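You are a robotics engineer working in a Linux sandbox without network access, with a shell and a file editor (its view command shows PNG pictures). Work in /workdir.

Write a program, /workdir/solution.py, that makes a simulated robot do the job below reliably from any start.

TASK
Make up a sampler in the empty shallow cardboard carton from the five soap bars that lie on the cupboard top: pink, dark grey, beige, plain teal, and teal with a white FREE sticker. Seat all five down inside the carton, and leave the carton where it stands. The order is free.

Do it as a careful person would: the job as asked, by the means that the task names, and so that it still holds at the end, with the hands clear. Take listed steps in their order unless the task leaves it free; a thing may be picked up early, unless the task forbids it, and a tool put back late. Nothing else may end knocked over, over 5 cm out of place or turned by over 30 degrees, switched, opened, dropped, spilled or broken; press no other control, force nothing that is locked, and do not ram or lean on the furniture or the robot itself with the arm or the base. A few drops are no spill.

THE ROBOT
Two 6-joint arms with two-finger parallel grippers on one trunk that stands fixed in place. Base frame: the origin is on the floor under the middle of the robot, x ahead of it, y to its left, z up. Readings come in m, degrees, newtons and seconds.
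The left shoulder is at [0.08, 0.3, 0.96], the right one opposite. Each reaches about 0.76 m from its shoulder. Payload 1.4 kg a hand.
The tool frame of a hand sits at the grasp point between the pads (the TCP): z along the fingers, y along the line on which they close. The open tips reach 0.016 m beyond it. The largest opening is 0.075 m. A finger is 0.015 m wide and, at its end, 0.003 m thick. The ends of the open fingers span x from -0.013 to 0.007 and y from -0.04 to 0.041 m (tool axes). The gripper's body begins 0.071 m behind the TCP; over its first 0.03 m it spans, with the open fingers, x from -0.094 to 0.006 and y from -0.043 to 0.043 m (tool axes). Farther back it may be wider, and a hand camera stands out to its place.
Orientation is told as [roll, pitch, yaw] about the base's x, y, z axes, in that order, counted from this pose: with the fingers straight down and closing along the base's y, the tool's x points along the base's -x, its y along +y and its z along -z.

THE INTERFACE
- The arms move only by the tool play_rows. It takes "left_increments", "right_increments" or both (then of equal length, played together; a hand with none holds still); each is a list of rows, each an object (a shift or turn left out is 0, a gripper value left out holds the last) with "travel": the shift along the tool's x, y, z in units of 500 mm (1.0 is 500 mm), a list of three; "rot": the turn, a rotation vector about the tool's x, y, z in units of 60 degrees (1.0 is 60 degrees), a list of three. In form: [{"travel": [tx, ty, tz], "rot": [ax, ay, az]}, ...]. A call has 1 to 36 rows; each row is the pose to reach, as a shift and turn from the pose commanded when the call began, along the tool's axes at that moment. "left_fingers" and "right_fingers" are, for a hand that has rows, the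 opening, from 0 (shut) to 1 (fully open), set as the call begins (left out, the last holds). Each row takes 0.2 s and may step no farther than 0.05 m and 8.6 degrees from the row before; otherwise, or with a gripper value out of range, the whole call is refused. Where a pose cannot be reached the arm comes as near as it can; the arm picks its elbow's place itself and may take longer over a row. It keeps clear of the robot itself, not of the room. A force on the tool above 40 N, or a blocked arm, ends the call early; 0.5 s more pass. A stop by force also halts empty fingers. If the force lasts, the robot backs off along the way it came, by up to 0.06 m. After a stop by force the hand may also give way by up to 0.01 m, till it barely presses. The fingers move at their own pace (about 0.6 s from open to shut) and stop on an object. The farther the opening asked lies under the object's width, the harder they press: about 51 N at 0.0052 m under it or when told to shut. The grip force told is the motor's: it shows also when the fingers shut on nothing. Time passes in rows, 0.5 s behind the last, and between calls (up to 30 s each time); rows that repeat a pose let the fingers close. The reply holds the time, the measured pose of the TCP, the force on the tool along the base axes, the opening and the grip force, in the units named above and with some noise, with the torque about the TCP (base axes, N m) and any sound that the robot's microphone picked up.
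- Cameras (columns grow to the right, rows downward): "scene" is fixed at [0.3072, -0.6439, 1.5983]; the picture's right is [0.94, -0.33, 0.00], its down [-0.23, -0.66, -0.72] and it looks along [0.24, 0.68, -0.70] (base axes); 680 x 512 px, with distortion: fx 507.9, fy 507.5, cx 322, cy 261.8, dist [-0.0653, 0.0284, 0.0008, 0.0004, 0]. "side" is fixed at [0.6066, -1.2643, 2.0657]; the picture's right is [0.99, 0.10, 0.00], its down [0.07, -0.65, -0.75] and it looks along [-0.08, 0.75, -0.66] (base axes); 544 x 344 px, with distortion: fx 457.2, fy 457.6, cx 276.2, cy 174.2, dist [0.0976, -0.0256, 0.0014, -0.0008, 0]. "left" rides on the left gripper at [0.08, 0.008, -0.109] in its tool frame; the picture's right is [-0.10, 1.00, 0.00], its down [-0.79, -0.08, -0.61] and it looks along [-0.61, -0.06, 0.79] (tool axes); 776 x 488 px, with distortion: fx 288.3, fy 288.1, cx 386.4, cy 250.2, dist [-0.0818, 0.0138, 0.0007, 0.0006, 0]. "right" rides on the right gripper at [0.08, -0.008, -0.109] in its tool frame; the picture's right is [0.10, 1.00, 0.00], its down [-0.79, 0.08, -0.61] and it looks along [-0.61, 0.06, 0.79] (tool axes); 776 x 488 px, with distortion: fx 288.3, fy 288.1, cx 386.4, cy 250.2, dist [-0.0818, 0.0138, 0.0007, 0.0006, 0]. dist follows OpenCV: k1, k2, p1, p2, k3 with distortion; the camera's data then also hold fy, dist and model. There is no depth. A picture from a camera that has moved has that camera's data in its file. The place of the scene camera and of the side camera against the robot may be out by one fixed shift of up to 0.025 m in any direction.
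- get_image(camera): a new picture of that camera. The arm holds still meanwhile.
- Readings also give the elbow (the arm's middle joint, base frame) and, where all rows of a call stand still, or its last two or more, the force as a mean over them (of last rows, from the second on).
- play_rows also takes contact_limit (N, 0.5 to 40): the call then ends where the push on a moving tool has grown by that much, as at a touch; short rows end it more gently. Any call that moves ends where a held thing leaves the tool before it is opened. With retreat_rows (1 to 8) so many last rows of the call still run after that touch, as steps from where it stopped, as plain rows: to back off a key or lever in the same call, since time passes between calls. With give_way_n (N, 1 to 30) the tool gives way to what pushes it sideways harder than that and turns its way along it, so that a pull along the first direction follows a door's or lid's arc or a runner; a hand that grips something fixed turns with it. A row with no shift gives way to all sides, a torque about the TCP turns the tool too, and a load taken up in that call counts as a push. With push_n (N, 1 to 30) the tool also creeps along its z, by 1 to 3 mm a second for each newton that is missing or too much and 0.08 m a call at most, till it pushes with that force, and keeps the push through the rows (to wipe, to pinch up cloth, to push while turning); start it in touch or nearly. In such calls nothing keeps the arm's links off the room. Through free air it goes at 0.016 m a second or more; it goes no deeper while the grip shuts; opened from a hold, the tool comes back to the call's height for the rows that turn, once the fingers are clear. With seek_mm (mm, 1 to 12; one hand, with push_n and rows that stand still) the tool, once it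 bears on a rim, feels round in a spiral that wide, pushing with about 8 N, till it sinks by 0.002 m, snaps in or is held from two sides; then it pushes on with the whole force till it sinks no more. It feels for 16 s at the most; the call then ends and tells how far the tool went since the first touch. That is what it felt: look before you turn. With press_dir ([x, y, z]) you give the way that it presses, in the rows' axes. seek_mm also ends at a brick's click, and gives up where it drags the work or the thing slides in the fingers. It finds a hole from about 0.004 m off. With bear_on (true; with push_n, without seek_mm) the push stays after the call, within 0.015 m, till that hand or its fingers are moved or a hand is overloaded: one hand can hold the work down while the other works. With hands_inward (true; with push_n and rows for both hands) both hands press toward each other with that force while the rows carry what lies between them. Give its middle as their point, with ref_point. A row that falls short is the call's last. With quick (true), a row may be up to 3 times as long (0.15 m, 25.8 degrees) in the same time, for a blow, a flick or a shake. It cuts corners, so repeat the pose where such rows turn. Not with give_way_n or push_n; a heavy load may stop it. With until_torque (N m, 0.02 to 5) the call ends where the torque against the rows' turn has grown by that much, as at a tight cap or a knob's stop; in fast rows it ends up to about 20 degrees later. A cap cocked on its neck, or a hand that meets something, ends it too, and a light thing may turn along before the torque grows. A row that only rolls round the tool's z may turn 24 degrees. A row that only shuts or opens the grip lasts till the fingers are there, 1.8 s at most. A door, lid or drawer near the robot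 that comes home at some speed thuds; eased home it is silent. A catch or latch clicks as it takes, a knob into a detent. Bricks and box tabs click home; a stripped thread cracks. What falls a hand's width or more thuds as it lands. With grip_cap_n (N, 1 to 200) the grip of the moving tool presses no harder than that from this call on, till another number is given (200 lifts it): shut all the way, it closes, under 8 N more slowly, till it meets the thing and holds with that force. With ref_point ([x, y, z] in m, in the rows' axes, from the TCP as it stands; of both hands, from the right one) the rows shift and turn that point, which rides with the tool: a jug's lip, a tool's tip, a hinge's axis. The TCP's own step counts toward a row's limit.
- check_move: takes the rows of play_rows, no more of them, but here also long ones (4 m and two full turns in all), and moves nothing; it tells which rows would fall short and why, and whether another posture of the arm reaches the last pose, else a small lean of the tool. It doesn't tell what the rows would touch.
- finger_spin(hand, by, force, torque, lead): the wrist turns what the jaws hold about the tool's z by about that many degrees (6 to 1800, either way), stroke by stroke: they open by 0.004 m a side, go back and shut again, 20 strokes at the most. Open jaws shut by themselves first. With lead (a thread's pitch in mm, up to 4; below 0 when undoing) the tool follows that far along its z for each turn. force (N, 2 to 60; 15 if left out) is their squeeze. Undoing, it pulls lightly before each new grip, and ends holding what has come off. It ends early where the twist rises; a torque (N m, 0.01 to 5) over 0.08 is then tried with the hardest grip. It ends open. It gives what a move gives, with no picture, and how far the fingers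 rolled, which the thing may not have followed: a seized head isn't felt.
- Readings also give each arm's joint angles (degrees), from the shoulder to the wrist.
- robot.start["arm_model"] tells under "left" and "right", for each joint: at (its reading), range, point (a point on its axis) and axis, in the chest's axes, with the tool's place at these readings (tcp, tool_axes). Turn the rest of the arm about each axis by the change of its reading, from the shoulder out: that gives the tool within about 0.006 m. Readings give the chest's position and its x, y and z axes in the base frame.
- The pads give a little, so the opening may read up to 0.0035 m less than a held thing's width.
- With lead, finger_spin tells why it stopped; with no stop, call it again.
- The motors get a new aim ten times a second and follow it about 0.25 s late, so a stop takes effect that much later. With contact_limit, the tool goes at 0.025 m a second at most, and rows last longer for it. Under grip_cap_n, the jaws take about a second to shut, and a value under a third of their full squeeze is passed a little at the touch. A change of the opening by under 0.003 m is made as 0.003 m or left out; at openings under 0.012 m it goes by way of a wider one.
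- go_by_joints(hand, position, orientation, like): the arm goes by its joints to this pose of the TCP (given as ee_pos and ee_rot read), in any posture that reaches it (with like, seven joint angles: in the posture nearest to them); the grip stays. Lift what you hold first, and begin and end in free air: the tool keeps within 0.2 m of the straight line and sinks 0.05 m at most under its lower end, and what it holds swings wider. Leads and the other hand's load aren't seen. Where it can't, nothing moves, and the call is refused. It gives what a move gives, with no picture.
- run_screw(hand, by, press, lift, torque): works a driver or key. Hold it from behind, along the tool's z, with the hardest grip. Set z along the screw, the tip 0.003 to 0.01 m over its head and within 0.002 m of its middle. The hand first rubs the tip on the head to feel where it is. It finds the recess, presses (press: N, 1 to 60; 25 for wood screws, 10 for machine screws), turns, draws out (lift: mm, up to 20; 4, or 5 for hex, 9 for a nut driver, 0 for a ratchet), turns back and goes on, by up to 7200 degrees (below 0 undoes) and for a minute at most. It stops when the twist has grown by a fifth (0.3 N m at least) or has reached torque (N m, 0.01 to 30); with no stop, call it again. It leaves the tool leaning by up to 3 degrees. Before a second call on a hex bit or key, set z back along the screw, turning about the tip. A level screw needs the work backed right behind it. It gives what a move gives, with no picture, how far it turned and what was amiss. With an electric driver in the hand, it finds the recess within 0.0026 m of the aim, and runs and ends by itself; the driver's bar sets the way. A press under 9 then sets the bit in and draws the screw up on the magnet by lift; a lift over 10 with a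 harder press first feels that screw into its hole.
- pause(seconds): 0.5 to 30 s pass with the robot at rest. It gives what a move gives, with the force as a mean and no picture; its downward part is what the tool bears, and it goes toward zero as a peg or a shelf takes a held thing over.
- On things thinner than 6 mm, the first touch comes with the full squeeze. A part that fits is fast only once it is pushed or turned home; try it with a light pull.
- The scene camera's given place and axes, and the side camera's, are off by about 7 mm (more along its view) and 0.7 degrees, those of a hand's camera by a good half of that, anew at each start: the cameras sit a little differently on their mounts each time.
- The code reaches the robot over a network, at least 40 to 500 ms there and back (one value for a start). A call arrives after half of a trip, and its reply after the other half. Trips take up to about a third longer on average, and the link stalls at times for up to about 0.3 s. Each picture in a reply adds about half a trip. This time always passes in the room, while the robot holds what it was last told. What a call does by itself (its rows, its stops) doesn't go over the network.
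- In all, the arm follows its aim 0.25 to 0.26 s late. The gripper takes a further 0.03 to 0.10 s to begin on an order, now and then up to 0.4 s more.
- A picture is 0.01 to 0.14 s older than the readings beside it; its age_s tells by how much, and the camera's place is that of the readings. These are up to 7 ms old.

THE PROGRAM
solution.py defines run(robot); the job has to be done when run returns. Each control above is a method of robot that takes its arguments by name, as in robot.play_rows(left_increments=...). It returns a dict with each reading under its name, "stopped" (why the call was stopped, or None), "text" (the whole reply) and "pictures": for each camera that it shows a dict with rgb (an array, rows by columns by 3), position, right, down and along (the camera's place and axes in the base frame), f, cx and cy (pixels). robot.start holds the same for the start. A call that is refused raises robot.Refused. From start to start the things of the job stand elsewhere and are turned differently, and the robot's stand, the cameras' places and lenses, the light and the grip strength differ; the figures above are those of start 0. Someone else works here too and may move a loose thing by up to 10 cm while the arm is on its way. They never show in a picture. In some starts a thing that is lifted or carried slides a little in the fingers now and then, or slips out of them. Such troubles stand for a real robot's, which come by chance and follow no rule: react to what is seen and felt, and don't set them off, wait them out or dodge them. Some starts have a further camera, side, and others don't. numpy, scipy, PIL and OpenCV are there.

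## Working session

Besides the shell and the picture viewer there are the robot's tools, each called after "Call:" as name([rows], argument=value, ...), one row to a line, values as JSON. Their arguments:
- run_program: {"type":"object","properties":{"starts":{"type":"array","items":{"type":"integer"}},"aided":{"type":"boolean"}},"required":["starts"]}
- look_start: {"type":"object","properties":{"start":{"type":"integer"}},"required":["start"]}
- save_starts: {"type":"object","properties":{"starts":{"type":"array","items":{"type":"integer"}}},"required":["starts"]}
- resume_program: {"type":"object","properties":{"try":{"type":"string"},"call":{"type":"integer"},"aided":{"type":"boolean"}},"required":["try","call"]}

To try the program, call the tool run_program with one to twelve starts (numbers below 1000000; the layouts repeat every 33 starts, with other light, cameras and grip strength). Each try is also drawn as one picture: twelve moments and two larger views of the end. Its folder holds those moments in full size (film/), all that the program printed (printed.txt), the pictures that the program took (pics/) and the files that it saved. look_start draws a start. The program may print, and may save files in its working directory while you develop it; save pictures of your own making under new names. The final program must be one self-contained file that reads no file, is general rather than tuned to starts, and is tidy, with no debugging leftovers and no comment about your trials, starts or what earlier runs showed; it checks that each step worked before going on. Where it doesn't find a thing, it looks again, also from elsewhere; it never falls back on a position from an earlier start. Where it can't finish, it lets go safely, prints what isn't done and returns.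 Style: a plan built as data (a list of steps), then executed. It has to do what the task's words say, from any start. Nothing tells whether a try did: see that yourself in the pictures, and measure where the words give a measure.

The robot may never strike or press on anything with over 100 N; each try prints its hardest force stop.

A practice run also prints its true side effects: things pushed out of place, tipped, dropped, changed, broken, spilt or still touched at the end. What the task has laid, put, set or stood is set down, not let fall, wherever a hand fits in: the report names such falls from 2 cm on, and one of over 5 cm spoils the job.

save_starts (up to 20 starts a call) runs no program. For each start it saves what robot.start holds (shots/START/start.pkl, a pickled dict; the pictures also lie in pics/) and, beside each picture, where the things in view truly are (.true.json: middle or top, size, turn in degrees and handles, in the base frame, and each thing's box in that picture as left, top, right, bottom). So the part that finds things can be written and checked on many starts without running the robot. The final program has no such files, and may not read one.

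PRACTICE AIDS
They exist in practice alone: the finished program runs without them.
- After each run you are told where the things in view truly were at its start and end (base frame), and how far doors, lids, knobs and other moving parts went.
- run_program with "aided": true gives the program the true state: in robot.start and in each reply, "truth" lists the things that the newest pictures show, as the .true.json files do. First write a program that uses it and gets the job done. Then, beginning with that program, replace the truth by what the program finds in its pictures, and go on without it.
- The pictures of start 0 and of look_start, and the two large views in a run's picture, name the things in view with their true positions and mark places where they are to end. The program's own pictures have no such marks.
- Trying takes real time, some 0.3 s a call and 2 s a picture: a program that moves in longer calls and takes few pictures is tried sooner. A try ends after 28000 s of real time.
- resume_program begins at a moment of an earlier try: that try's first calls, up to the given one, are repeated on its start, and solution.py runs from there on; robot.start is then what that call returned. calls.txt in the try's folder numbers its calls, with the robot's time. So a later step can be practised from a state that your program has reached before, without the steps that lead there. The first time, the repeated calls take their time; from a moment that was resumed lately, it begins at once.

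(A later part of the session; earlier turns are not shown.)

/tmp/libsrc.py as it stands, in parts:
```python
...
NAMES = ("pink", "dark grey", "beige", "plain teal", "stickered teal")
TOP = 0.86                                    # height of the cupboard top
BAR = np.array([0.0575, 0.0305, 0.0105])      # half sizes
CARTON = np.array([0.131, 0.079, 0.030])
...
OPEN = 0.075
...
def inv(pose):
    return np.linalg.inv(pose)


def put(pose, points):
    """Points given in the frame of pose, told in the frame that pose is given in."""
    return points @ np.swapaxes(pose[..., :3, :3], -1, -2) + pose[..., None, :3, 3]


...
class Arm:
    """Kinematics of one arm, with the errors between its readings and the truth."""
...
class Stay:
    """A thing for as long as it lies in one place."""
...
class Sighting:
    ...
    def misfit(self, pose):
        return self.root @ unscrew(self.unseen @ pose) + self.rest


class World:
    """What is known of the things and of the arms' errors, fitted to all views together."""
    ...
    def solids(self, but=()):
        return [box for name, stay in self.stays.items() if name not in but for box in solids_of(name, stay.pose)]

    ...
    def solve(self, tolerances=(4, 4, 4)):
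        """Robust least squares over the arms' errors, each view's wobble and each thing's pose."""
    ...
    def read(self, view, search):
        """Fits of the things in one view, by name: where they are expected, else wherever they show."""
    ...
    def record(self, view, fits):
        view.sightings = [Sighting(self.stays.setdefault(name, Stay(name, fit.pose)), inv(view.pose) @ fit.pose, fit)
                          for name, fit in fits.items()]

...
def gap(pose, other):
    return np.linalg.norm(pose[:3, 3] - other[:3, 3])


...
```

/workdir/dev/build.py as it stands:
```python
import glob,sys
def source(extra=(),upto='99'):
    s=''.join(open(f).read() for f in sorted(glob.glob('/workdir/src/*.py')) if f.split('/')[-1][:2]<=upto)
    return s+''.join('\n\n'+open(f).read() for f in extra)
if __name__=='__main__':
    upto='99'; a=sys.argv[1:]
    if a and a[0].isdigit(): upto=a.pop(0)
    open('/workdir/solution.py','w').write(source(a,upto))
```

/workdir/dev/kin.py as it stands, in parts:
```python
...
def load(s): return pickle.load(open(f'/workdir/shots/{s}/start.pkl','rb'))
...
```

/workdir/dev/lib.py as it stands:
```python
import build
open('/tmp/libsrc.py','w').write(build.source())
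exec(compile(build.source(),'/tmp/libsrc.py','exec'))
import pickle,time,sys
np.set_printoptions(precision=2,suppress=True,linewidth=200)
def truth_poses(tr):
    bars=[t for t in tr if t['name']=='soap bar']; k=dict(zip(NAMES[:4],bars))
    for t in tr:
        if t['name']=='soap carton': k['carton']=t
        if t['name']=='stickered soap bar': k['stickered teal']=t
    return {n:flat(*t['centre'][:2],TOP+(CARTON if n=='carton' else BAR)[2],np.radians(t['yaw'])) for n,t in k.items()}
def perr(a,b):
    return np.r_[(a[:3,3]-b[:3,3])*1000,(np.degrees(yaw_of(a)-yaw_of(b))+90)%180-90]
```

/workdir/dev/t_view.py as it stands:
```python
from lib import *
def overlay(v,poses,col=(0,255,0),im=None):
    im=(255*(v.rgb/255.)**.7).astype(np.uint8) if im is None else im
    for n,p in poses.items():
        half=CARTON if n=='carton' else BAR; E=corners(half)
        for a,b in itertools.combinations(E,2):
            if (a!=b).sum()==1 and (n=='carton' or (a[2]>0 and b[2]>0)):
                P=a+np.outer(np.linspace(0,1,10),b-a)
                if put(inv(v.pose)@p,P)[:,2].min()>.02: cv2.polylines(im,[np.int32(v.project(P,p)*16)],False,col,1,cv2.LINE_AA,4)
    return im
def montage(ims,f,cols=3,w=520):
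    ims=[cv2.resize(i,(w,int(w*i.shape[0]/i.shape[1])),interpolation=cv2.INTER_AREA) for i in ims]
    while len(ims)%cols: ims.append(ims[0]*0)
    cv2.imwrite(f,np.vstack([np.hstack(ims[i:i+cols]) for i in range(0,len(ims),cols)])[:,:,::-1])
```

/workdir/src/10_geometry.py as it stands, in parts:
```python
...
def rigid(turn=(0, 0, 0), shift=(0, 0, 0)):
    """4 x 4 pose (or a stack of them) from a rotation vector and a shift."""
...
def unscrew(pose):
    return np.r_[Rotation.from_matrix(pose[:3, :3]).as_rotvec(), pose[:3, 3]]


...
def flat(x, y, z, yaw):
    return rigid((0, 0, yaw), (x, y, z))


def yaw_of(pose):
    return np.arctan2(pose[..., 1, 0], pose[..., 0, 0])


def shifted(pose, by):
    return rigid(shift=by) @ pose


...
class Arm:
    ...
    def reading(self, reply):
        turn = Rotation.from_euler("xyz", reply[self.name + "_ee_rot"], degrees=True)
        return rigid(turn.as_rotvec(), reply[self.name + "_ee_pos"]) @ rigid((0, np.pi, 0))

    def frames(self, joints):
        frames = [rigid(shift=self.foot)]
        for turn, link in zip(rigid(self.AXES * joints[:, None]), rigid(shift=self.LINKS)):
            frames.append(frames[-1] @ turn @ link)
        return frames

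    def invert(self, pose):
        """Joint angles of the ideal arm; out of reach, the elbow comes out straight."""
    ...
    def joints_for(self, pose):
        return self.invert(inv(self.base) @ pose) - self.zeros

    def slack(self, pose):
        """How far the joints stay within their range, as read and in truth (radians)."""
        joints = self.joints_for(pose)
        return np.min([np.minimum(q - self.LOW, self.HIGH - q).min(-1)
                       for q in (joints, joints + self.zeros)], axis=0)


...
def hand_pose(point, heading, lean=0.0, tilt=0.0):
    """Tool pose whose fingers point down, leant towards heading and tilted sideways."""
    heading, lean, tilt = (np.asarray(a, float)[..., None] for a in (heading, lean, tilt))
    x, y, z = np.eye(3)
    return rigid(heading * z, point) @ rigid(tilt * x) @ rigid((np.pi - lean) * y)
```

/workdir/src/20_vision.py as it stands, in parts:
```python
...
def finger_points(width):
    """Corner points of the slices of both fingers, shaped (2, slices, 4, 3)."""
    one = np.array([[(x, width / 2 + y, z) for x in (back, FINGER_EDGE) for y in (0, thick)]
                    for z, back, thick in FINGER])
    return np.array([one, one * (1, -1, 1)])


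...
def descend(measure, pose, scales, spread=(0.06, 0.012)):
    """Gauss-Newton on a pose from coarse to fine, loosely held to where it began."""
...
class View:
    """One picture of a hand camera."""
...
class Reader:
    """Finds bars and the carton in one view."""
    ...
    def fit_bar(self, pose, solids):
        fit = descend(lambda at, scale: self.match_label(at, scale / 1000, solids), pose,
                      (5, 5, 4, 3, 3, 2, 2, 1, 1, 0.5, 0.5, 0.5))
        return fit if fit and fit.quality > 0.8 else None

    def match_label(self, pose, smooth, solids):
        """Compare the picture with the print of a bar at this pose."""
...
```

```bash
cd /workdir/src && cat > 60_motion.py <<'EOF'


# ------------------------------------------------------------------------------------ motion

class Trouble(Exception):
    """A step did not go as planned."""


def blend(a, b, share):
    """Poses on the straight way from a to b."""
    share = np.asarray(share, float)[..., None]
    pose = a @ rigid(share * unscrew(inv(a) @ b)[:3])
    pose[..., :3, 3] = a[:3, 3] + share * (b[:3, 3] - a[:3, 3])
    return pose


def apart(a, b):
    """Distance and angle between two poses."""
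    step = unscrew(inv(a) @ b)
    return np.linalg.norm(step[3:]), np.linalg.norm(step[:3])


class Driver:
    """Moves the arms to true poses, by way of their error models and readings."""

    def __init__(self, robot):
        self.robot, self.reply = robot, robot.start

    def joints(self, arm):
        return arm.invert(arm.reading(self.reply))

    def tool(self, arm):
        return arm.tool(self.joints(arm))

    def width(self, arm):
        return self.reply[arm.name + "_width"]

    def view(self, arm):
        return View(arm, self.robot.get_image(camera=arm.name)["pictures"][arm.name], self.width(arm))

    def play(self, arm, poses, **options):
        """Pass through poses, given as they should read, and come to rest at the last."""
        poses = list(poses) + [poses[-1]]
        for first in range(0, len(poses), 36):
            origin = inv(arm.reading(self.reply))
            steps = [unscrew(origin @ pose) for pose in poses[first:first + 36]]
            rows = [{"travel": (s[3:] / 0.5).tolist(), "rot": (np.degrees(s[:3]) / 60).tolist()} for s in steps]
            self.reply = self.robot.play_rows(**{arm.name + "_increments": rows}, **options)
            if self.reply["stopped"]:
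                raise Trouble(f"the {arm.name} arm was stopped: {self.reply['stopped']}")

    def follow(self, arm, way, stride, **options):
        """Play way(share), for share from 0 to 1, in as few rows as the stride allows."""
        for count in itertools.count(1):
            poses = [way(share) for share in np.linspace(0, 1, count + 1)]
            if all(np.all(np.less(apart(a, b), (stride, 3 * stride))) for a, b in zip(poses, poses[1:])):
                return self.play(arm, poses[1:], **options)

    def swing(self, arm, pose, stride=0.04):
        """Go by the joints, through free air."""
        begin, end = self.joints(arm), arm.joints_for(pose)
        self.follow(arm, lambda share: arm.frames(begin + share * (end - begin))[-1], stride)

    def line(self, arm, pose, stride=0.02, **options):
        begin, end = arm.reading(self.reply), arm.frames(arm.joints_for(pose))[-1]
        self.follow(arm, lambda share: blend(begin, end, share), stride, **options)

    def settle(self, arm, pose, within=0.0012, tries=3):
        """Work off what the soft joints have left undone; tells how far off the tool remains."""
        for _ in range(tries):
            if np.all(np.less(apart(self.tool(arm), pose), (within, 6 * within))):
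                break
            self.line(arm, pose)
        return gap(self.tool(arm), pose)

    def fingers(self, arm, width, rows=4):
        share = float(np.clip(width / OPEN, 0, 1))
        self.play(arm, [arm.reading(self.reply)] * rows, **{arm.name + "_fingers": share})
        return self.width(arm)
EOF
cd ../dev && cat > xbase.py <<'EOF'
import pickle,time
np.set_printoptions(precision=1,suppress=True,linewidth=200)
LOG=open('log.txt','w'); PICS=[]
def say(*a): print(*a,file=LOG,flush=True)
def truth_poses(tr):
    bars=[t for t in tr if t['name']=='soap bar']; k=dict(zip(NAMES[:4],bars))
    for t in tr:
        if t['name']=='soap carton': k['carton']=t
        if t['name']=='stickered soap bar': k['stickered teal']=t
    return {n:flat(*t['centre'][:2],TOP+(CARTON if n=='carton' else BAR)[2],np.radians(t['yaw'])) for n,t in k.items()}
def perr(a,b): return np.r_[(a[:3,3]-b[:3,3])*1000,(np.degrees(yaw_of(a)-yaw_of(b))+90)%180-90]
SURVEY=[(0.42,0.30,1.06,0,25,0),(0.40,0.33,0.99,25,8,0),(0.50,0.33,1.02,-55,15,0),(0.58,0.24,1.03,0,35,0),(0.50,0.12,1.04,25,22,0),(0.44,0.14,1.06,-35,25,0)]
def spose(arm,s): return hand_pose((s[0],s[1]*arm.side,s[2]),np.radians(s[3])*arm.side,np.radians(s[4]),np.radians(s[5])*arm.side)
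class X:
    def __init__(s,robot,state=None):
        s.robot=robot; s.d=Driver(robot)
        if state:
            s.w=pickle.loads(open(state,'rb').read()) if False else None
        s.L,s.R=Arm('left',robot.start),Arm('right',robot.start); s.w=World([s.L,s.R])
    def park(s,a): s.d.swing(a,spose(a,(.30,.40,1.10,10,35,0)))
    def survey(s,arms=None):
        V=[]
        for a in s.w.arms:
            s.d.line(a,shifted(s.d.tool(a),(0,0,.08)),.04); s.park(a)
        for a in arms or s.w.arms:
            for p in SURVEY:
                s.d.swing(a,spose(a,p)); V.append(s.d.view(a))
            s.park(a)
        t=time.time(); s.w.survey(V); say('survey %.0fs'%(time.time()-t),[''.join(x.stay.name[0] if x.stay.name!='plain teal' else 't' for x in v.sightings) for v in V])
    def look(s,a,search=False):
        v=s.d.view(a); f=s.w.read(v,search); s.w.views.append(v); s.w.record(v,f); s.w.solve(); say('look',[(n,round(float(np.linalg.norm(x.misfit(inv(v.pose)@x.stay.pose))),1)) for n,x in zip(f,v.sightings)]); return v,f
    def truth(s,cam='scene',show=True):
        r=s.robot.get_image(camera=cam); T=[t for t in r['truth'] if 'soap' in t['name']]
        if show: say('  truth',[(t['centre'],t['yaw']) for t in T])
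        return T
    def st(s,a,tag='',goal=None):
        T=s.d.tool(a); r=s.d.reply
        say(tag,'tcp',T[:3,3]*1000,'' if goal is None else 'err %s %s'%((T[:3,3]-goal[:3,3])*1000,np.degrees(unscrew(T@inv(goal))[:3])),'F',r[a.name+'_force'],'w',r[a.name+'_width'],r[a.name+'_gripper_force'])
    def go(s,a,T,tag=''):
        s.d.line(a,T); s.st(a,tag+' 1st',T); s.d.settle(a,T); s.st(a,tag+' set',T)
def low(T,width): return put(T,finger_points(width).reshape(-1,3))[:,2].min()
def grasp_at(bar,off,lean,flip,clear=.002):
    h=yaw_of(bar)+np.pi*flip; T=hand_pose(bar[:3,3]-off*np.array([np.cos(h),np.sin(h),0]),h,np.radians(lean))
    return shifted(T,(0,0,bar[2,3]-BAR[2]+clear-low(T,.06)))
EOF
cat > x1.py <<'EOF'
def run(robot):
    x=X(robot); d=x.d; w=x.w; L,R=x.L,x.R; T0=truth_poses(robot.start['truth'])
    x.survey()
    for n,p in w.poses().items(): say(n,perr(p,T0[n]))
    for a in w.arms: say(np.degrees(a.zeros),unscrew(a.seat)[3:]*1000)
    # touch test with shut fingers
    d.fingers(L,0)
    for pt,lean in(((.50,.31),0),((.66,.20),40)):
        T=hand_pose((*pt,TOP),-.1,np.radians(lean)); T=shifted(T,(0,0,TOP-low(T,0)))
        d.swing(L,shifted(T,(-.01,0,.08))); x.go(L,shifted(T,(0,0,.008)),'above')
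        for k in range(12):
            r=L.reading(d.reply); d.play(L,[shifted(r,(0,0,-.002))]*2); say('  step',k,'tip %.1f'%((low(d.tool(L),0)-TOP)*1000),d.reply['left_force'])
        d.line(L,shifted(T,(-.01,0,.09)))
    d.fingers(L,OPEN)
    # off-centre holds
    for off,lean in((0,0),(.035,0),(.045,0)):
        bar=w.poses()['pink']; G=max((grasp_at(bar,off,lean,f) for f in(0,1)),key=L.slack)
        H=shifted(G,(0,0,.08)); d.swing(L,H); d.settle(L,H); w.stays['pink']=Stay('pink',bar); x.look(L)
        bar=w.poses()['pink']; G=max((grasp_at(bar,off,lean,f) for f in(0,1)),key=L.slack)
        x.go(L,shifted(G,(0,0,.02)),'pre'); x.go(L,G,'grasp'); say('width',d.fingers(L,0)); x.st(L,'closed',G)
        x.go(L,H,'lift')
        for k in range(2):
            v=d.view(L); exp=d.tool(L)@inv(G)@bar; f=Reader(v).fit_bar(exp,[])
            if f: e=unscrew(inv(exp)@f.pose); say('in hand',off,np.degrees(e[:3]),e[3:]*1000,round(f.quality,2),f.name)
            else: say('in hand: no fit')
            x.truth()
            if k==0: d.swing(L,shifted(H,(-.03,.05,.02))); d.swing(L,H); d.settle(L,H)
        x.go(L,shifted(G,(0,0,.02)),'pre'); x.go(L,shifted(G,(0,0,.001)),'down'); d.fingers(L,OPEN); d.line(L,H); x.truth()
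    # press and drag
    bar=w.poses()['plain teal']; d.fingers(L,.03)
    T=hand_pose(bar[:3,3]+(-.01,0,0),0,np.radians(48)); T=shifted(T,(0,0,TOP+.021-low(T,.03))); say('slack',np.degrees(L.slack(T)))
    d.swing(L,shifted(T,(-.06,0,.08))); x.look(L); x.go(L,shifted(T,(0,0,.006)),'over teal')
    for press in(.010,.008,.008):
        r=L.reading(d.reply); d.play(L,[shifted(r,(0,0,-press))]*2); x.st(L,'pressed',T)
        r=L.reading(d.reply); d.play(L,[shifted(r,(-.005*k,0,0)) for k in range(1,5)]); x.st(L,'dragged',T); x.truth()
    d.line(L,shifted(d.tool(L),(-.03,0,.08))); x.truth()
EOF
python3 build.py xbase.py x1.py; cat > chk.py <<'EOF'
from lib import *
exec(open('xbase.py').read().replace("open('log.txt','w')","None"))
st=pickle.load(open('../shots/0/start.pkl','rb')); a=Arm('left',st)
for s in SURVEY+[(.30,.40,1.10,10,35,0)]: print(s,np.degrees(a.joints_for(spose(a,s))),np.degrees(a.slack(spose(a,s))))
EOF
python3 chk.py
```

```text
(0.42, 0.3, 1.06, 0, 25, 0) [ 0.   8.2 78.3 68.6 -0.   0. ] 15.449046044439434
(0.4, 0.33, 0.99, 25, 8, 0) [  6.2  17.5  81.1  73.8  -2.6 -18.7] 10.232183858085326
(0.5, 0.33, 1.02, -55, 15, 0) [ 4.  45.9 29.  97.2 12.8 58.1] -13.218618823945118
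(0.58, 0.24, 1.03, 0, 35, 0) [-7.4 38.8 44.9 61.5 -4.2 -6.1] 18.92162256492045
(0.5, 0.12, 1.04, 25, 22, 0) [-24.2  52.6  13.8  98.8 -16.5 -47.1] -14.805699092205042
(0.44, 0.14, 1.06, -35, 25, 0) [-21.9  21.5  61.1  73.    5.5  11.9] 11.015602087866656
(0.3, 0.4, 1.1, 10, 35, 0) [ 26.3 -18.6  95.9  68.9   9.3  13.5] 15.117197177527734
```

```bash
cd /workdir/dev && sed -i 's/(0.50,0.33,1.02,-55,15,0)/(0.46,0.29,1.0,-45,25,0)/; s/(0.50,0.12,1.04,25,22,0)/(0.50,0.14,1.02,15,35,0)/' xbase.py && python3 chk.py && python3 build.py xbase.py x1.py
```

```text
(0.42, 0.3, 1.06, 0, 25, 0) [ 0.   8.2 78.3 68.6 -0.   0. ] 15.449046044439434
(0.4, 0.33, 0.99, 25, 8, 0) [  6.2  17.5  81.1  73.8  -2.6 -18.7] 10.232183858085326
(0.46, 0.29, 1.0, -45, 25, 0) [ 1.7 18.9 78.  65.4 17.9 43.9] 18.62839994694257
(0.58, 0.24, 1.03, 0, 35, 0) [-7.4 38.8 44.9 61.5 -4.2 -6.1] 18.92162256492045
(0.5, 0.14, 1.02, 15, 35, 0) [-24.6  26.7  65.4  59.5 -21.5 -34.1] 24.48213420756284
(0.44, 0.14, 1.06, -35, 25, 0) [-21.9  21.5  61.1  73.    5.5  11.9] 11.015602087866656
(0.3, 0.4, 1.1, 10, 35, 0) [ 26.3 -18.6  95.9  68.9   9.3  13.5] 15.117197177527734
```

Call:
run_program(starts=[0], aided=true)

```text
start 0: the program ran to its end; ended at 242 s after 180 calls; force stops 0; side effects: none; picture: runs/005_start0/film.png
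truly, at the start (base frame, m): soap bar middle [0.476, 0.223, 0.87], turned 94.0 degrees; soap carton middle [0.67, 0.019, 0.891], turned 8.0 degrees; soap bar middle [0.494, -0.327, 0.87], turned -94.0 degrees; soap bar middle [0.586, 0.347, 0.87], turned 12.0 degrees; soap bar middle [0.726, 0.278, 0.87], turned -88.0 degrees; stickered soap bar middle [0.606, -0.298, 0.87], turned 69.0 degrees; right cupboard door middle [0.431, -0.424, 0.67], turned to 0.0 degrees (shut 0.0, open 108.0); left cupboard door middle [0.431, 0.124, 0.67], turned to 0.0 degrees (shut 0.0, open 108.0); kitchen scale tare button middle [0.514, -0.565, 0.879], slid to -0.0 (shut 0.0, open 0.002); kitchen scale middle [0.6, -0.51, 0.869], turned -90.0 degrees; rubber stamp middle [0.802, -0.35, 0.899], turned -90.0 degrees
truly, at the end (base frame, m): soap bar middle [0.479, 0.225, 0.87], turned 95.0 degrees; soap carton middle [0.67, 0.019, 0.891], turned 8.0 degrees; soap bar middle [0.494, -0.327, 0.87], turned -94.0 degrees; soap bar middle [0.586, 0.347, 0.87], turned 12.0 degrees; soap bar middle [0.725, 0.278, 0.87], turned -89.0 degrees; stickered soap bar middle [0.606, -0.298, 0.87], turned 69.0 degrees; kitchen scale tare button middle [0.514, -0.565, 0.879], slid to -0.0 (shut 0.0, open 0.002); left cupboard door middle [0.431, 0.124, 0.67], turned to 0.0 degrees (shut 0.0, open 108.0); kitchen scale middle [0.6, -0.51, 0.869], turned -90.0 degrees; right cupboard door middle [0.431, -0.424, 0.67], turned to 0.0 degrees (shut 0.0, open 108.0)
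truly, parts that move: right cupboard door turns from 0 (shut) to 108 (open) degrees: 0 at the start, 0 to 0 on the way, 0 at the end; left cupboard door turns from 0 (shut) to 108 (open) degrees: 0 at the start, 0 to 0 on the way, 0 at the end; kitchen scale tare button slides from 0 (shut) to 2 (open) mm: -0 at the start, -0 to -0 on the way, -0 at the end
```

```bash
cd /workdir/runs/005_start0 && cut -c1-210 log.txt | sed 's/  truth.*\(\[0.4[0-9]*, 0.2[0-9]*, 0.[89][0-9]*\], [-0-9.]*\).*\(\[0.7[0-9]*, 0.2[0-9]*, 0.8[0-9]*\], [-0-9.]*\).*/  truth \1 | \2/'
```

```text
survey 21s ['tpbsc', 'pbc', 'tpbc', 'tbc', 'tpbc', 'tdc', 'tdsc', 'd', 'dsc', 'tsc', 'ds', 'pbsc']
plain teal [ 1.3 -8.4 -0.3 -0.9]
pink [ 0.9 -4.1  0.1 -0.3]
beige [ 2.3 -6.3  0.1 -1.3]
dark grey [-8.5 -4.8  0.4 -0.8]
stickered teal [-7.6 -6.8 -0.1 -0.7]
carton [-2.8 -7.6 -0.1 -1.3]
[-0.   0.6 -0.5 -1.2  3.4  6.1] [ 2.2 -1.8 -0.6]
[-0.5  1.2 -1.1  5.7 -0.5  3.3] [1.1 1.3 1.7]
above 1st tcp [499.7 309.4 885.9] err [-0.3 -0.6  1.9] [-0.3 -0.1  0.1] F [-8.0, 0.3, -1.6] w 0.0 38.1
above set tcp [501.  310.1 884.1] err [1.  0.1 0.1] [-0.  -0.2  0.1] F [-7.1, 0.0, -1.5] w 0.0 37.9
  step 0 tip 6.2 [-6.6, 0.9, -0.8]
  step 1 tip 5.7 [-1.6, 0.3, 0.0]
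  step 2 tip 2.4 [0.7, -0.1, 1.2]
  step 3 tip 0.0 [0.9, 0.6, 1.2]
  step 4 tip -0.7 [3.7, -0.2, 1.9]
  step 5 tip -0.8 [6.2, 0.0, 3.7]
  step 6 tip -0.9 [6.2, 0.1, 4.5]
  step 7 tip -1.0 [8.7, -0.2, 6.7]
  step 8 tip -1.1 [6.5, -0.1, 6.0]
  step 9 tip -1.1 [9.7, 0.5, 7.4]
  step 10 tip -1.2 [8.6, 1.1, 8.4]
  step 11 tip -1.5 [5.5, 0.3, 8.4]
above 1st tcp [662.1 199.2 894.1] err [ 2.1 -0.8  9.4] [ 0. -1. -0.] F [-1.2, 0.0, 1.1] w 0.0 37.9
above set tcp [660.4 198.9 882.7] err [ 0.4 -1.1 -2.1] [ 0.1  0.2 -0.2] F [2.8, 0.0, 0.2] w 0.0 38.7
  step 0 tip 5.6 [-0.8, -0.2, 0.2]
  step 1 tip 5.7 [0.9, -0.4, 1.6]
  step 2 tip 3.3 [1.1, -0.2, 1.1]
  step 3 tip 3.3 [0.3, 1.0, 2.8]
  step 4 tip 2.6 [0.0, -0.5, 1.5]
  step 5 tip -0.2 [2.4, 0.4, 3.1]
  step 6 tip -0.3 [-0.1, -0.1, 2.4]
  step 7 tip -0.4 [3.5, -0.3, 4.7]
  step 8 tip -0.4 [4.7, -1.3, 4.8]
  step 9 tip -0.6 [2.5, -0.5, 6.0]
  step 10 tip -0.8 [5.4, -0.8, 7.4]
  step 11 tip -0.8 [5.6, -1.0, 6.9]
look [('plain teal', 3.3), ('carton', 4.4)]
pre 1st tcp [476.6 218.1 902.2] err [-0.3 -0.8  4. ] [-0.1 -0.3 -0.1] F [6.8, -1.4, 2.3] w 0.0748 0.1
pre set tcp [478.3 217.7 901.2] err [ 1.4 -1.2  3.1] [-0.2 -0.5 -0.1] F [1.5, -0.9, 1.4] w 0.0748 0.1
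grasp 1st tcp [476.9 218.7 878.8] err [ 0.  -0.2  0.7] [-0.  -0.2 -0.1] F [1.6, -0.2, 1.7] w 0.0748 0.1
grasp set tcp [476.9 218.7 878.8] err [ 0.  -0.2  0.7] [-0.  -0.2 -0.1] F [1.6, -0.2, 1.7] w 0.0748 0.1
width 0.0605
closed tcp [475.8 219.1 878. ] err [-1.1  0.2 -0.2] [ 0.   0.1 -0. ] F [0.9, -0.5, 2.4] w 0.0605 51.5
lift 1st tcp [476.3 219.1 952.6] err [-0.6  0.1 -5.5] [ 0.2  0.4 -0. ] F [-5.4, 0.8, -2.5] w 0.0605 51.2
lift set tcp [477.1 218.4 955.6] err [ 0.2 -0.5 -2.6] [-0.2  0.3 -0.2] F [5.2, -1.6, -0.3] w 0.0605 50.7
in hand 0 [-1.4 -1.6  0.1] [ 1.5 -0.9  0.4] 0.92 pink
  truth [0.479, 0.222, 0.947], 94.0 | [0.726, 0.278, 0.87], -88.0
in hand 0 [-1.3 -1.6  0.1] [ 1.9 -1.3  0.4] 0.92 pink
  truth [0.48, 0.224, 0.95], 95.0 | [0.726, 0.278, 0.87], -88.0
pre 1st tcp [478.6 218.6 900.4] err [ 1.7 -0.4  2.3] [ 0.1 -0.1 -0. ] F [1.5, -0.1, -0.1] w 0.0605 50.9
pre set tcp [476.  219.2 895.5] err [-0.9  0.3 -2.6] [0.  0.4 0.2] F [-1.2, 0.1, -2.5] w 0.0605 51.1
down 1st tcp [479.5 218.6 883.3] err [ 2.6 -0.4  4.1] [-0.4 -0.8 -0.1] F [6.6, -2.0, -0.3] w 0.0605 51.5
down set tcp [475.9 219.1 879.4] err [-1.   0.2  0.3] [0.2 0.1 0.3] F [-3.7, 1.6, -1.0] w 0.0605 50.9
  truth [0.478, 0.224, 0.87], 95.0 | [0.726, 0.278, 0.87], -88.0
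look [('plain teal', 1.3), ('beige', 4.1), ('carton', 4.9)]
pre 1st tcp [475.7 254.  900.1] err [1.1 0.1 2. ] [-0.2 -0.5  0.1] F [3.3, -1.5, 0.7] w 0.0751 0.0
pre set tcp [474.6 254.  899.1] err [0.  0.1 0.9] [-0.1 -0.2  0.1] F [2.1, -0.3, 0.9] w 0.0751 0.0
grasp 1st tcp [474.6 254.3 881.4] err [-0.   0.5  3.3] [-0.  -0.1 -0.1] F [-4.4, 1.6, 0.5] w 0.0751 0.0
grasp set tcp [474.5 253.5 877.4] err [-0.1 -0.3 -0.8] [ 0.   0.2 -0.2] F [-2.6, 0.5, 0.8] w 0.0751 0.0
width 0.0605
closed tcp [474.7 253.5 877.3] err [ 0.1 -0.3 -0.9] [ 0.   0.1 -0.2] F [0.4, 0.0, 1.1] w 0.0605 51.4
lift 1st tcp [473.3 253.4 947.9] err [ -1.4  -0.4 -10.3] [ 0.2  1.3 -0.2] F [-3.5, 1.1, -3.2] w 0.0605 51.1
lift set tcp [474.3 253.8 957.4] err [-0.3 -0.  -0.8] [0.1 0.3 0.1] F [1.8, -0.6, -2.6] w 0.0605 51.1
in hand 0.035 [ 0.1 -0.2  0.8] [ 2.4 -1.1  0.5] 0.89 pink
  truth [0.479, 0.224, 0.95], 95.0 | [0.726, 0.278, 0.87], -88.0
in hand 0.035 [ 0.1 -0.2  0.8] [ 2.3 -1.2  0.5] 0.89 pink
  truth [0.479, 0.224, 0.952], 95.0 | [0.726, 0.278, 0.87], -88.0
pre 1st tcp [475.7 253.3 902.2] err [ 1.1 -0.6  4.1] [ 0.1 -0.1 -0. ] F [0.7, -0.2, 0.4] w 0.0605 51.0
pre set tcp [474.3 254.1 896.6] err [-0.3  0.2 -1.5] [0.  0.1 0.1] F [-2.0, 0.4, -1.4] w 0.0605 50.9
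down 1st tcp [476.7 253.4 883.3] err [ 2.  -0.4  4.2] [-0.1 -0.5  0.1] F [0.5, -0.2, 1.4] w 0.0605 50.7
down set tcp [475.2 254.2 879.4] err [0.6 0.3 0.2] [0.  0.2 0.2] F [-4.9, 1.7, -1.7] w 0.0605 50.8
  truth [0.479, 0.224, 0.87], 95.0 | [0.726, 0.278, 0.87], -88.0
look [('plain teal', 1.5), ('beige', 1.5), ('carton', 4.3)]
pre 1st tcp [476.5 263.4 903.4] err [ 2.5 -0.4  5.3] [-0.1 -0.9 -0.1] F [2.5, -0.1, 0.4] w 0.0751 0.1
pre set tcp [473.3 263.6 896.9] err [-0.6 -0.3 -1.3] [ 0.1  0.1 -0.1] F [-5.2, 0.5, -0.1] w 0.0751 0.0
grasp 1st tcp [475.5 263.4 879.3] err [ 1.5 -0.4  1.2] [ 0.1 -0.1  0.3] F [-1.6, 1.2, 0.8] w 0.0751 0.1
grasp set tcp [474.6 263.8 876.3] err [ 0.6 -0.  -1.8] [ 0.  -0.1 -0.1] F [3.6, -1.1, 0.1] w 0.0751 0.1
width 0.0608
closed tcp [474.5 264.  876.3] err [ 0.5  0.2 -1.9] [ 0.   0.  -0.2] F [-0.4, 0.5, -0.4] w 0.0608 50.9
lift 1st tcp [471.7 263.9 948.7] err [-2.2  0.  -9.5] [ 0.3  1.3 -0.2] F [-5.0, 1.9, -4.7] w 0.0608 51.3
lift set tcp [474.7 264.  959. ] err [0.7 0.1 0.9] [ 0.1 -0.   0.1] F [5.9, -1.5, 0.3] w 0.0608 50.7
in hand 0.045 [-0.7 -0.7  1.1] [ 1.4 -1.3  1.6] 0.88 pink
  truth [0.48, 0.223, 0.952], 96.0 | [0.726, 0.278, 0.87], -88.0
in hand 0.045 [-0.8 -5.3  0.6] [ 2.2 -1.1 -1.9] 0.88 pink
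  truth [0.479, 0.225, 0.95], 95.0 | [0.726, 0.278, 0.87], -88.0
pre 1st tcp [475.8 263.7 901.8] err [ 1.8 -0.2  3.6] [-0.2 -0.6  0. ] F [-0.1, 0.7, 1.0] w 0.0605 50.2
pre set tcp [474.1 263.9 897.3] err [ 0.2  0.  -0.8] [-0.1 -0.1 -0. ] F [0.5, 0.2, -0.4] w 0.0605 50.8
down 1st tcp [474.2 263.9 882.1] err [0.2 0.1 2.9] [0.  0.2 0.1] F [-1.3, 0.5, 1.7] w 0.0605 50.7
down set tcp [474.3 263.7 879.7] err [ 0.4 -0.1  0.6] [ 0.1 -0.1  0.1] F [2.6, 1.1, 2.6] w 0.0605 50.7
  truth [0.479, 0.225, 0.87], 95.0 | [0.726, 0.278, 0.87], -88.0
slack 2.1527109816984655
look [('plain teal', 2.3), ('carton', 1.9)]
over teal 1st tcp [717.2 271.  901.5] err [ 1.5  0.3 -1.4] [-0.1  0.2  0.1] F [3.4, -0.8, 0.6] w 0.03 0.0
over teal set tcp [714.  270.7 906.1] err [-1.7  0.   3.2] [0.1 0.1 0.1] F [7.1, -0.6, 0.0] w 0.03 0.0
pressed tcp [714.9 270.6 897.9] err [-0.8 -0.1  1. ] [ 0.1 -0.2  0.1] F [4.6, 0.2, -0.1] w 0.03 0.1
dragged tcp [697.2 271.  897.7] err [-18.5   0.4   0.8] [ 0.  -0.4 -0. ] F [8.3, -1.7, 0.6] w 0.03 0.1
  truth [0.479, 0.225, 0.87], 95.0 | [0.725, 0.278, 0.87], -88.0
pressed tcp [701.  270.9 897.1] err [-14.7   0.2   0.2] [-0.  -1.7 -0. ] F [7.7, -0.7, 1.3] w 0.03 0.1
dragged tcp [673.6 272.2 881. ] err [-42.1   1.5 -15.9] [ 0.1  1.1 -0.1] F [8.1, -0.1, -1.1] w 0.03 0.0
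  truth [0.479, 0.225, 0.87], 95.0 | [0.725, 0.278, 0.87], -89.0
pressed tcp [675.5 271.7 879.9] err [-40.2   1.  -17. ] [0.1 0.3 0. ] F [6.8, -0.4, 0.1] w 0.03 0.1
dragged tcp [655.6 272.4 877.3] err [-60.1   1.7 -19.6] [ 0.1  0.6 -0. ] F [5.9, -1.3, -0.6] w 0.03 0.1
  truth [0.479, 0.225, 0.87], 95.0 | [0.725, 0.278, 0.87], -89.0
  truth [0.479, 0.225, 0.87], 95.0 | [0.725, 0.278, 0.87], -89.0
```

```bash
cd /workdir/dev && ls ../runs/005_start0/pics | head -50 | tr '\n' ' '; cat ../runs/005_start0/pics/$(ls ../runs/005_start0/pics | grep left.json | head -1); cat >> t_view.py <<'EOF'
import json,glob
def pics_of(run):
    out=[]
    for f in sorted(glob.glob(f'/workdir/runs/{run}/pics/*.png'),key=lambda f:int(f.split('/')[-1].split('_')[0])):
        n=f.split('/')[-1][:-4]; cam=n.split('_')[1]
        if cam in('left','right'):
            p=json.load(open(f[:-4]+'.json')); p['rgb']=cv2.imread(f)[:,:,::-1].copy(); out.append((n,cam,p))
    return out
EOF
```

```text
000_left.json 000_left.png 000_right.json 000_right.png 000_scene.json 000_scene.png 000_side.json 000_side.png 007_left.json 007_left.png 009_left.json 009_left.png 012_left.json 012_left.png 014_left.json 014_left.png 016_left.json 016_left.png 019_left.json 019_left.png 022_right.json 022_right.png 025_right.json 025_right.png 028_right.json 028_right.png 030_right.json 030_right.png 032_right.json 032_right.png 035_right.json 035_right.png 086_left.json 086_left.png 099_left.json 099_left.png 100_scene.json 100_scene.png 104_left.json 104_left.png 105_scene.json 105_scene.png 117_scene.json 117_scene.png 122_left.json 122_left.png 133_left.json 133_left.png 134_scene.json 134_scene.png {"position": [0.317, 0.3099, 0.9941], "right": [0.0976, 0.9952, 0.0021], "down": [0.7876, -0.0786, 0.6112], "along":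 [0.6085, -0.058, -0.7915], "f": 288.3, "cx": 386.4, "cy": 250.2, "fy": 288.1, "dist": [-0.0818, 0.0138, 0.0007, 0.0006, 0], "model": "radial", "age_s": 0.04}
```

```bash
cd /workdir/dev && cat > t2.py <<'EOF'
from t_view import *
P=pics_of('005_start0')[2:]; st=pickle.load(open('../shots/0/start.pkl','rb'))
arms={h:Arm(h,st) for h in('left','right')}; w=World(list(arms.values()))
V=[View(arms[c],p,.075) for n,c,p in P[:12]]; w.survey(V); pickle.dump((w,P),open('/tmp/w0.pkl','wb'))
EOF
python3 t2.py; cat > t3.py <<'EOF'
from t_view import *
w,P=pickle.load(open('/tmp/w0.pkl','rb')); arms={a.name:a for a in w.arms}
V=w.views+[View(arms[c],p,.075) for n,c,p in P[12:]]
ims=[]
for i,v in enumerate(V):
    r=Reader(v); out=[]
    for n,s in w.stays.items():
        if n=='carton': continue
        f=descend(lambda at,sc:r.match_label(at,sc/1000,w.solids(but=[n])),s.pose,(5,5,4,3,3,2,2,1,1,.5,.5,.5))
        if f: out.append((n,round(f.quality,2),f.name if f.name!=n else ''))
    print(i,out)
montage([overlay(v,w.poses()) for v in V[:2]+V[3:4]+V[6:9]+V[12:14]+V[-1:]],'../view/a.png')
EOF
python3 t3.py
```

```text
0 [('plain teal', np.float64(0.97), ''), ('pink', np.float64(0.92), ''), ('beige', np.float64(0.93), ''), ('stickered teal', np.float64(0.94), '')]
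1 [('pink', np.float64(0.93), ''), ('beige', np.float64(0.93), '')]
2 [('plain teal', np.float64(0.96), ''), ('pink', np.float64(0.9), ''), ('beige', np.float64(0.93), '')]
3 [('plain teal', np.float64(0.96), ''), ('beige', np.float64(0.92), '')]
4 [('plain teal', np.float64(0.95), ''), ('pink', np.float64(0.92), ''), ('beige', np.float64(0.91), '')]
5 [('plain teal', np.float64(0.97), ''), ('dark grey', np.float64(0.94), '')]
6 [('plain teal', np.float64(0.91), ''), ('dark grey', np.float64(0.93), ''), ('stickered teal', np.float64(0.92), '')]
7 [('dark grey', np.float64(0.92), '')]
8 [('dark grey', np.float64(0.94), ''), ('stickered teal', np.float64(0.94), 'teal')]
9 [('plain teal', np.float64(0.91), ''), ('stickered teal', np.float64(0.92), '')]
10 [('dark grey', np.float64(0.93), ''), ('stickered teal', np.float64(0.92), '')]
11 [('pink', np.float64(0.89), ''), ('beige', np.float64(0.9), ''), ('stickered teal', np.float64(0.94), '')]
12 [('plain teal', np.float64(0.98), ''), ('pink', np.float64(0.53), '')]
13 [('plain teal', np.float64(0.98), ''), ('pink', np.float64(0.4), '')]
14 [('plain teal', np.float64(0.97), ''), ('pink', np.float64(0.41), '')]
15 [('plain teal', np.float64(0.96), ''), ('pink', np.float64(0.42), ''), ('beige', np.float64(0.93), '')]
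16 [('plain teal', np.float64(0.96), ''), ('pink', np.float64(0.36), ''), ('beige', np.float64(0.92), '')]
17 [('plain teal', np.float64(0.96), ''), ('beige', np.float64(0.92), '')]
18 [('plain teal', np.float64(0.96), ''), ('pink', np.float64(0.48), ''), ('beige', np.float64(0.92), '')]
19 [('plain teal', np.float64(0.96), ''), ('beige', np.float64(0.92), '')]
20 [('plain teal', np.float64(0.96), ''), ('beige', np.float64(0.92), '')]
21 [('plain teal', np.float64(0.95), '')]
```

View /workdir/view/a.png

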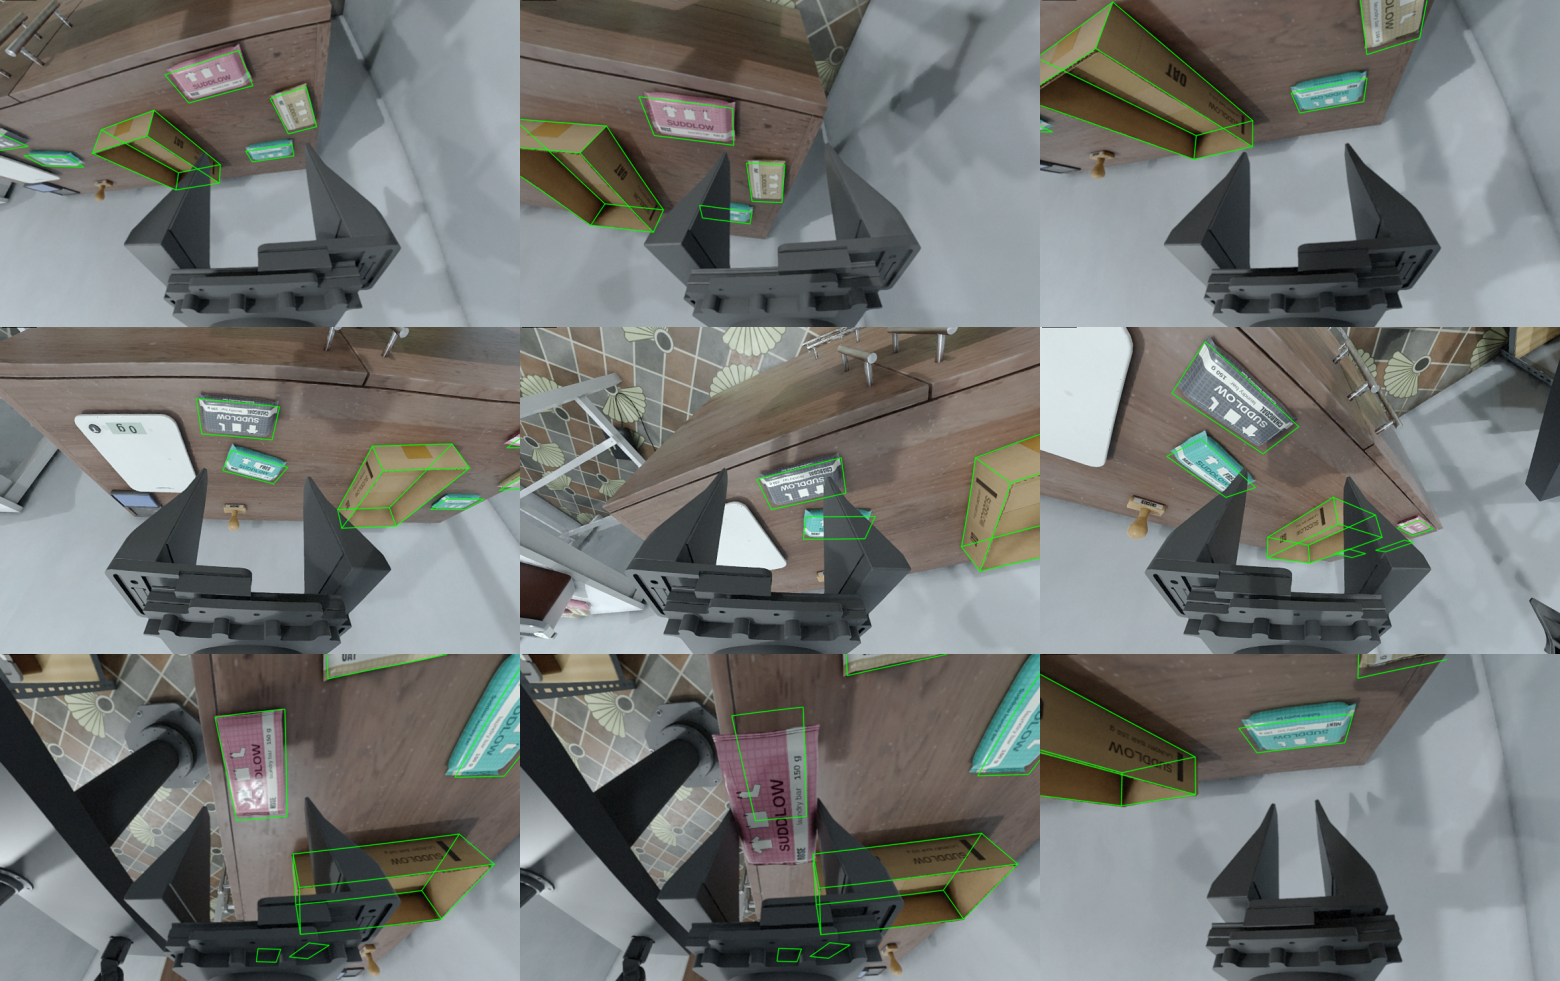

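```bash
cd /workdir/dev && cat > t3.py <<'EOF'
from t_view import *
w,P=pickle.load(open('/tmp/w0.pkl','rb')); arms={a.name:a for a in w.arms}
V=w.views+[View(arms[c],p,.075) for n,c,p in P[12:]]
ims=[]
for i in(0,2,6,8,12,15,18):
    v=V[i]; r=Reader(v); out=[]; c=np.float32(v.rgb); lin=(c/255)**2.2*255; mx=c.max(2)
    for n,s in w.stays.items():
        if n=='carton': continue
        q=[]
        for ch in(c.min(2),c.min(2)-mx,(lin.min(2)-lin.max(2))*2,c.min(2)-.6*mx):
            r.white=ch
            f=descend(lambda at,sc:r.match_label(at,sc/1000,w.solids(but=[n])),s.pose,(5,5,4,3,3,2,2,1,1,.5,.5,.5))
            q.append('%.2f/%.1f'%(f.quality,gap(f.pose,s.pose)*1000) if f else '-')
        if q!=['-']*4: out.append((n[:5],' '.join(q)))
    print(i,out)
cv2.imwrite('../view/a.png',cv2.resize(np.hstack([V[i].rgb[50:270,290:460,::-1] for i in(12,15,18)]),None,fx=2,fy=2))
EOF
python3 t3.py
```

```text
0 [('plain', '0.97/3.6 0.85/0.8 0.69/3.4 0.94/2.6'), ('pink', '0.92/2.9 0.94/5.4 0.89/5.1 0.97/1.3'), ('beige', '0.93/4.5 0.93/4.8 0.84/5.5 0.96/3.6'), ('stick', '0.94/3.3 0.68/1.8 - 0.92/3.9')]
2 [('plain', '0.96/3.4 0.87/3.4 0.77/4.0 0.95/4.3'), ('pink', '0.90/3.7 0.92/4.5 0.88/5.5 0.94/1.2'), ('beige', '0.93/2.2 0.92/6.2 0.83/5.7 0.96/2.7')]
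6 [('plain', '0.91/2.7 0.73/3.8 0.49/3.1 0.90/2.2'), ('dark ', '0.93/0.5 0.86/0.8 - 0.93/0.3'), ('stick', '0.92/2.4 0.83/1.7 0.60/1.5 0.94/2.3')]
8 [('dark ', '0.94/2.1 0.87/1.1 - 0.94/2.0'), ('stick', '0.94/4.8 0.91/1.5 0.79/0.2 0.96/4.4')]
12 [('plain', '0.98/3.7 0.95/3.4 0.89/4.5 0.98/2.4'), ('pink', '0.53/5.7 0.81/2.8 0.78/3.0 0.65/2.5')]
15 [('plain', '0.96/1.3 0.94/1.1 0.88/1.7 0.97/1.1'), ('pink', '0.42/7.9 0.53/8.9 0.59/2.3 0.48/8.0'), ('beige', '0.93/7.3 0.92/2.3 0.83/2.8 0.96/6.7')]
18 [('plain', '0.96/0.2 0.94/0.6 0.88/1.2 0.97/1.0'), ('pink', '0.48/5.0 0.60/7.6 0.64/2.0 0.55/5.1'), ('beige', '0.92/1.2 0.93/3.7 0.85/3.6 0.96/1.7')]
```

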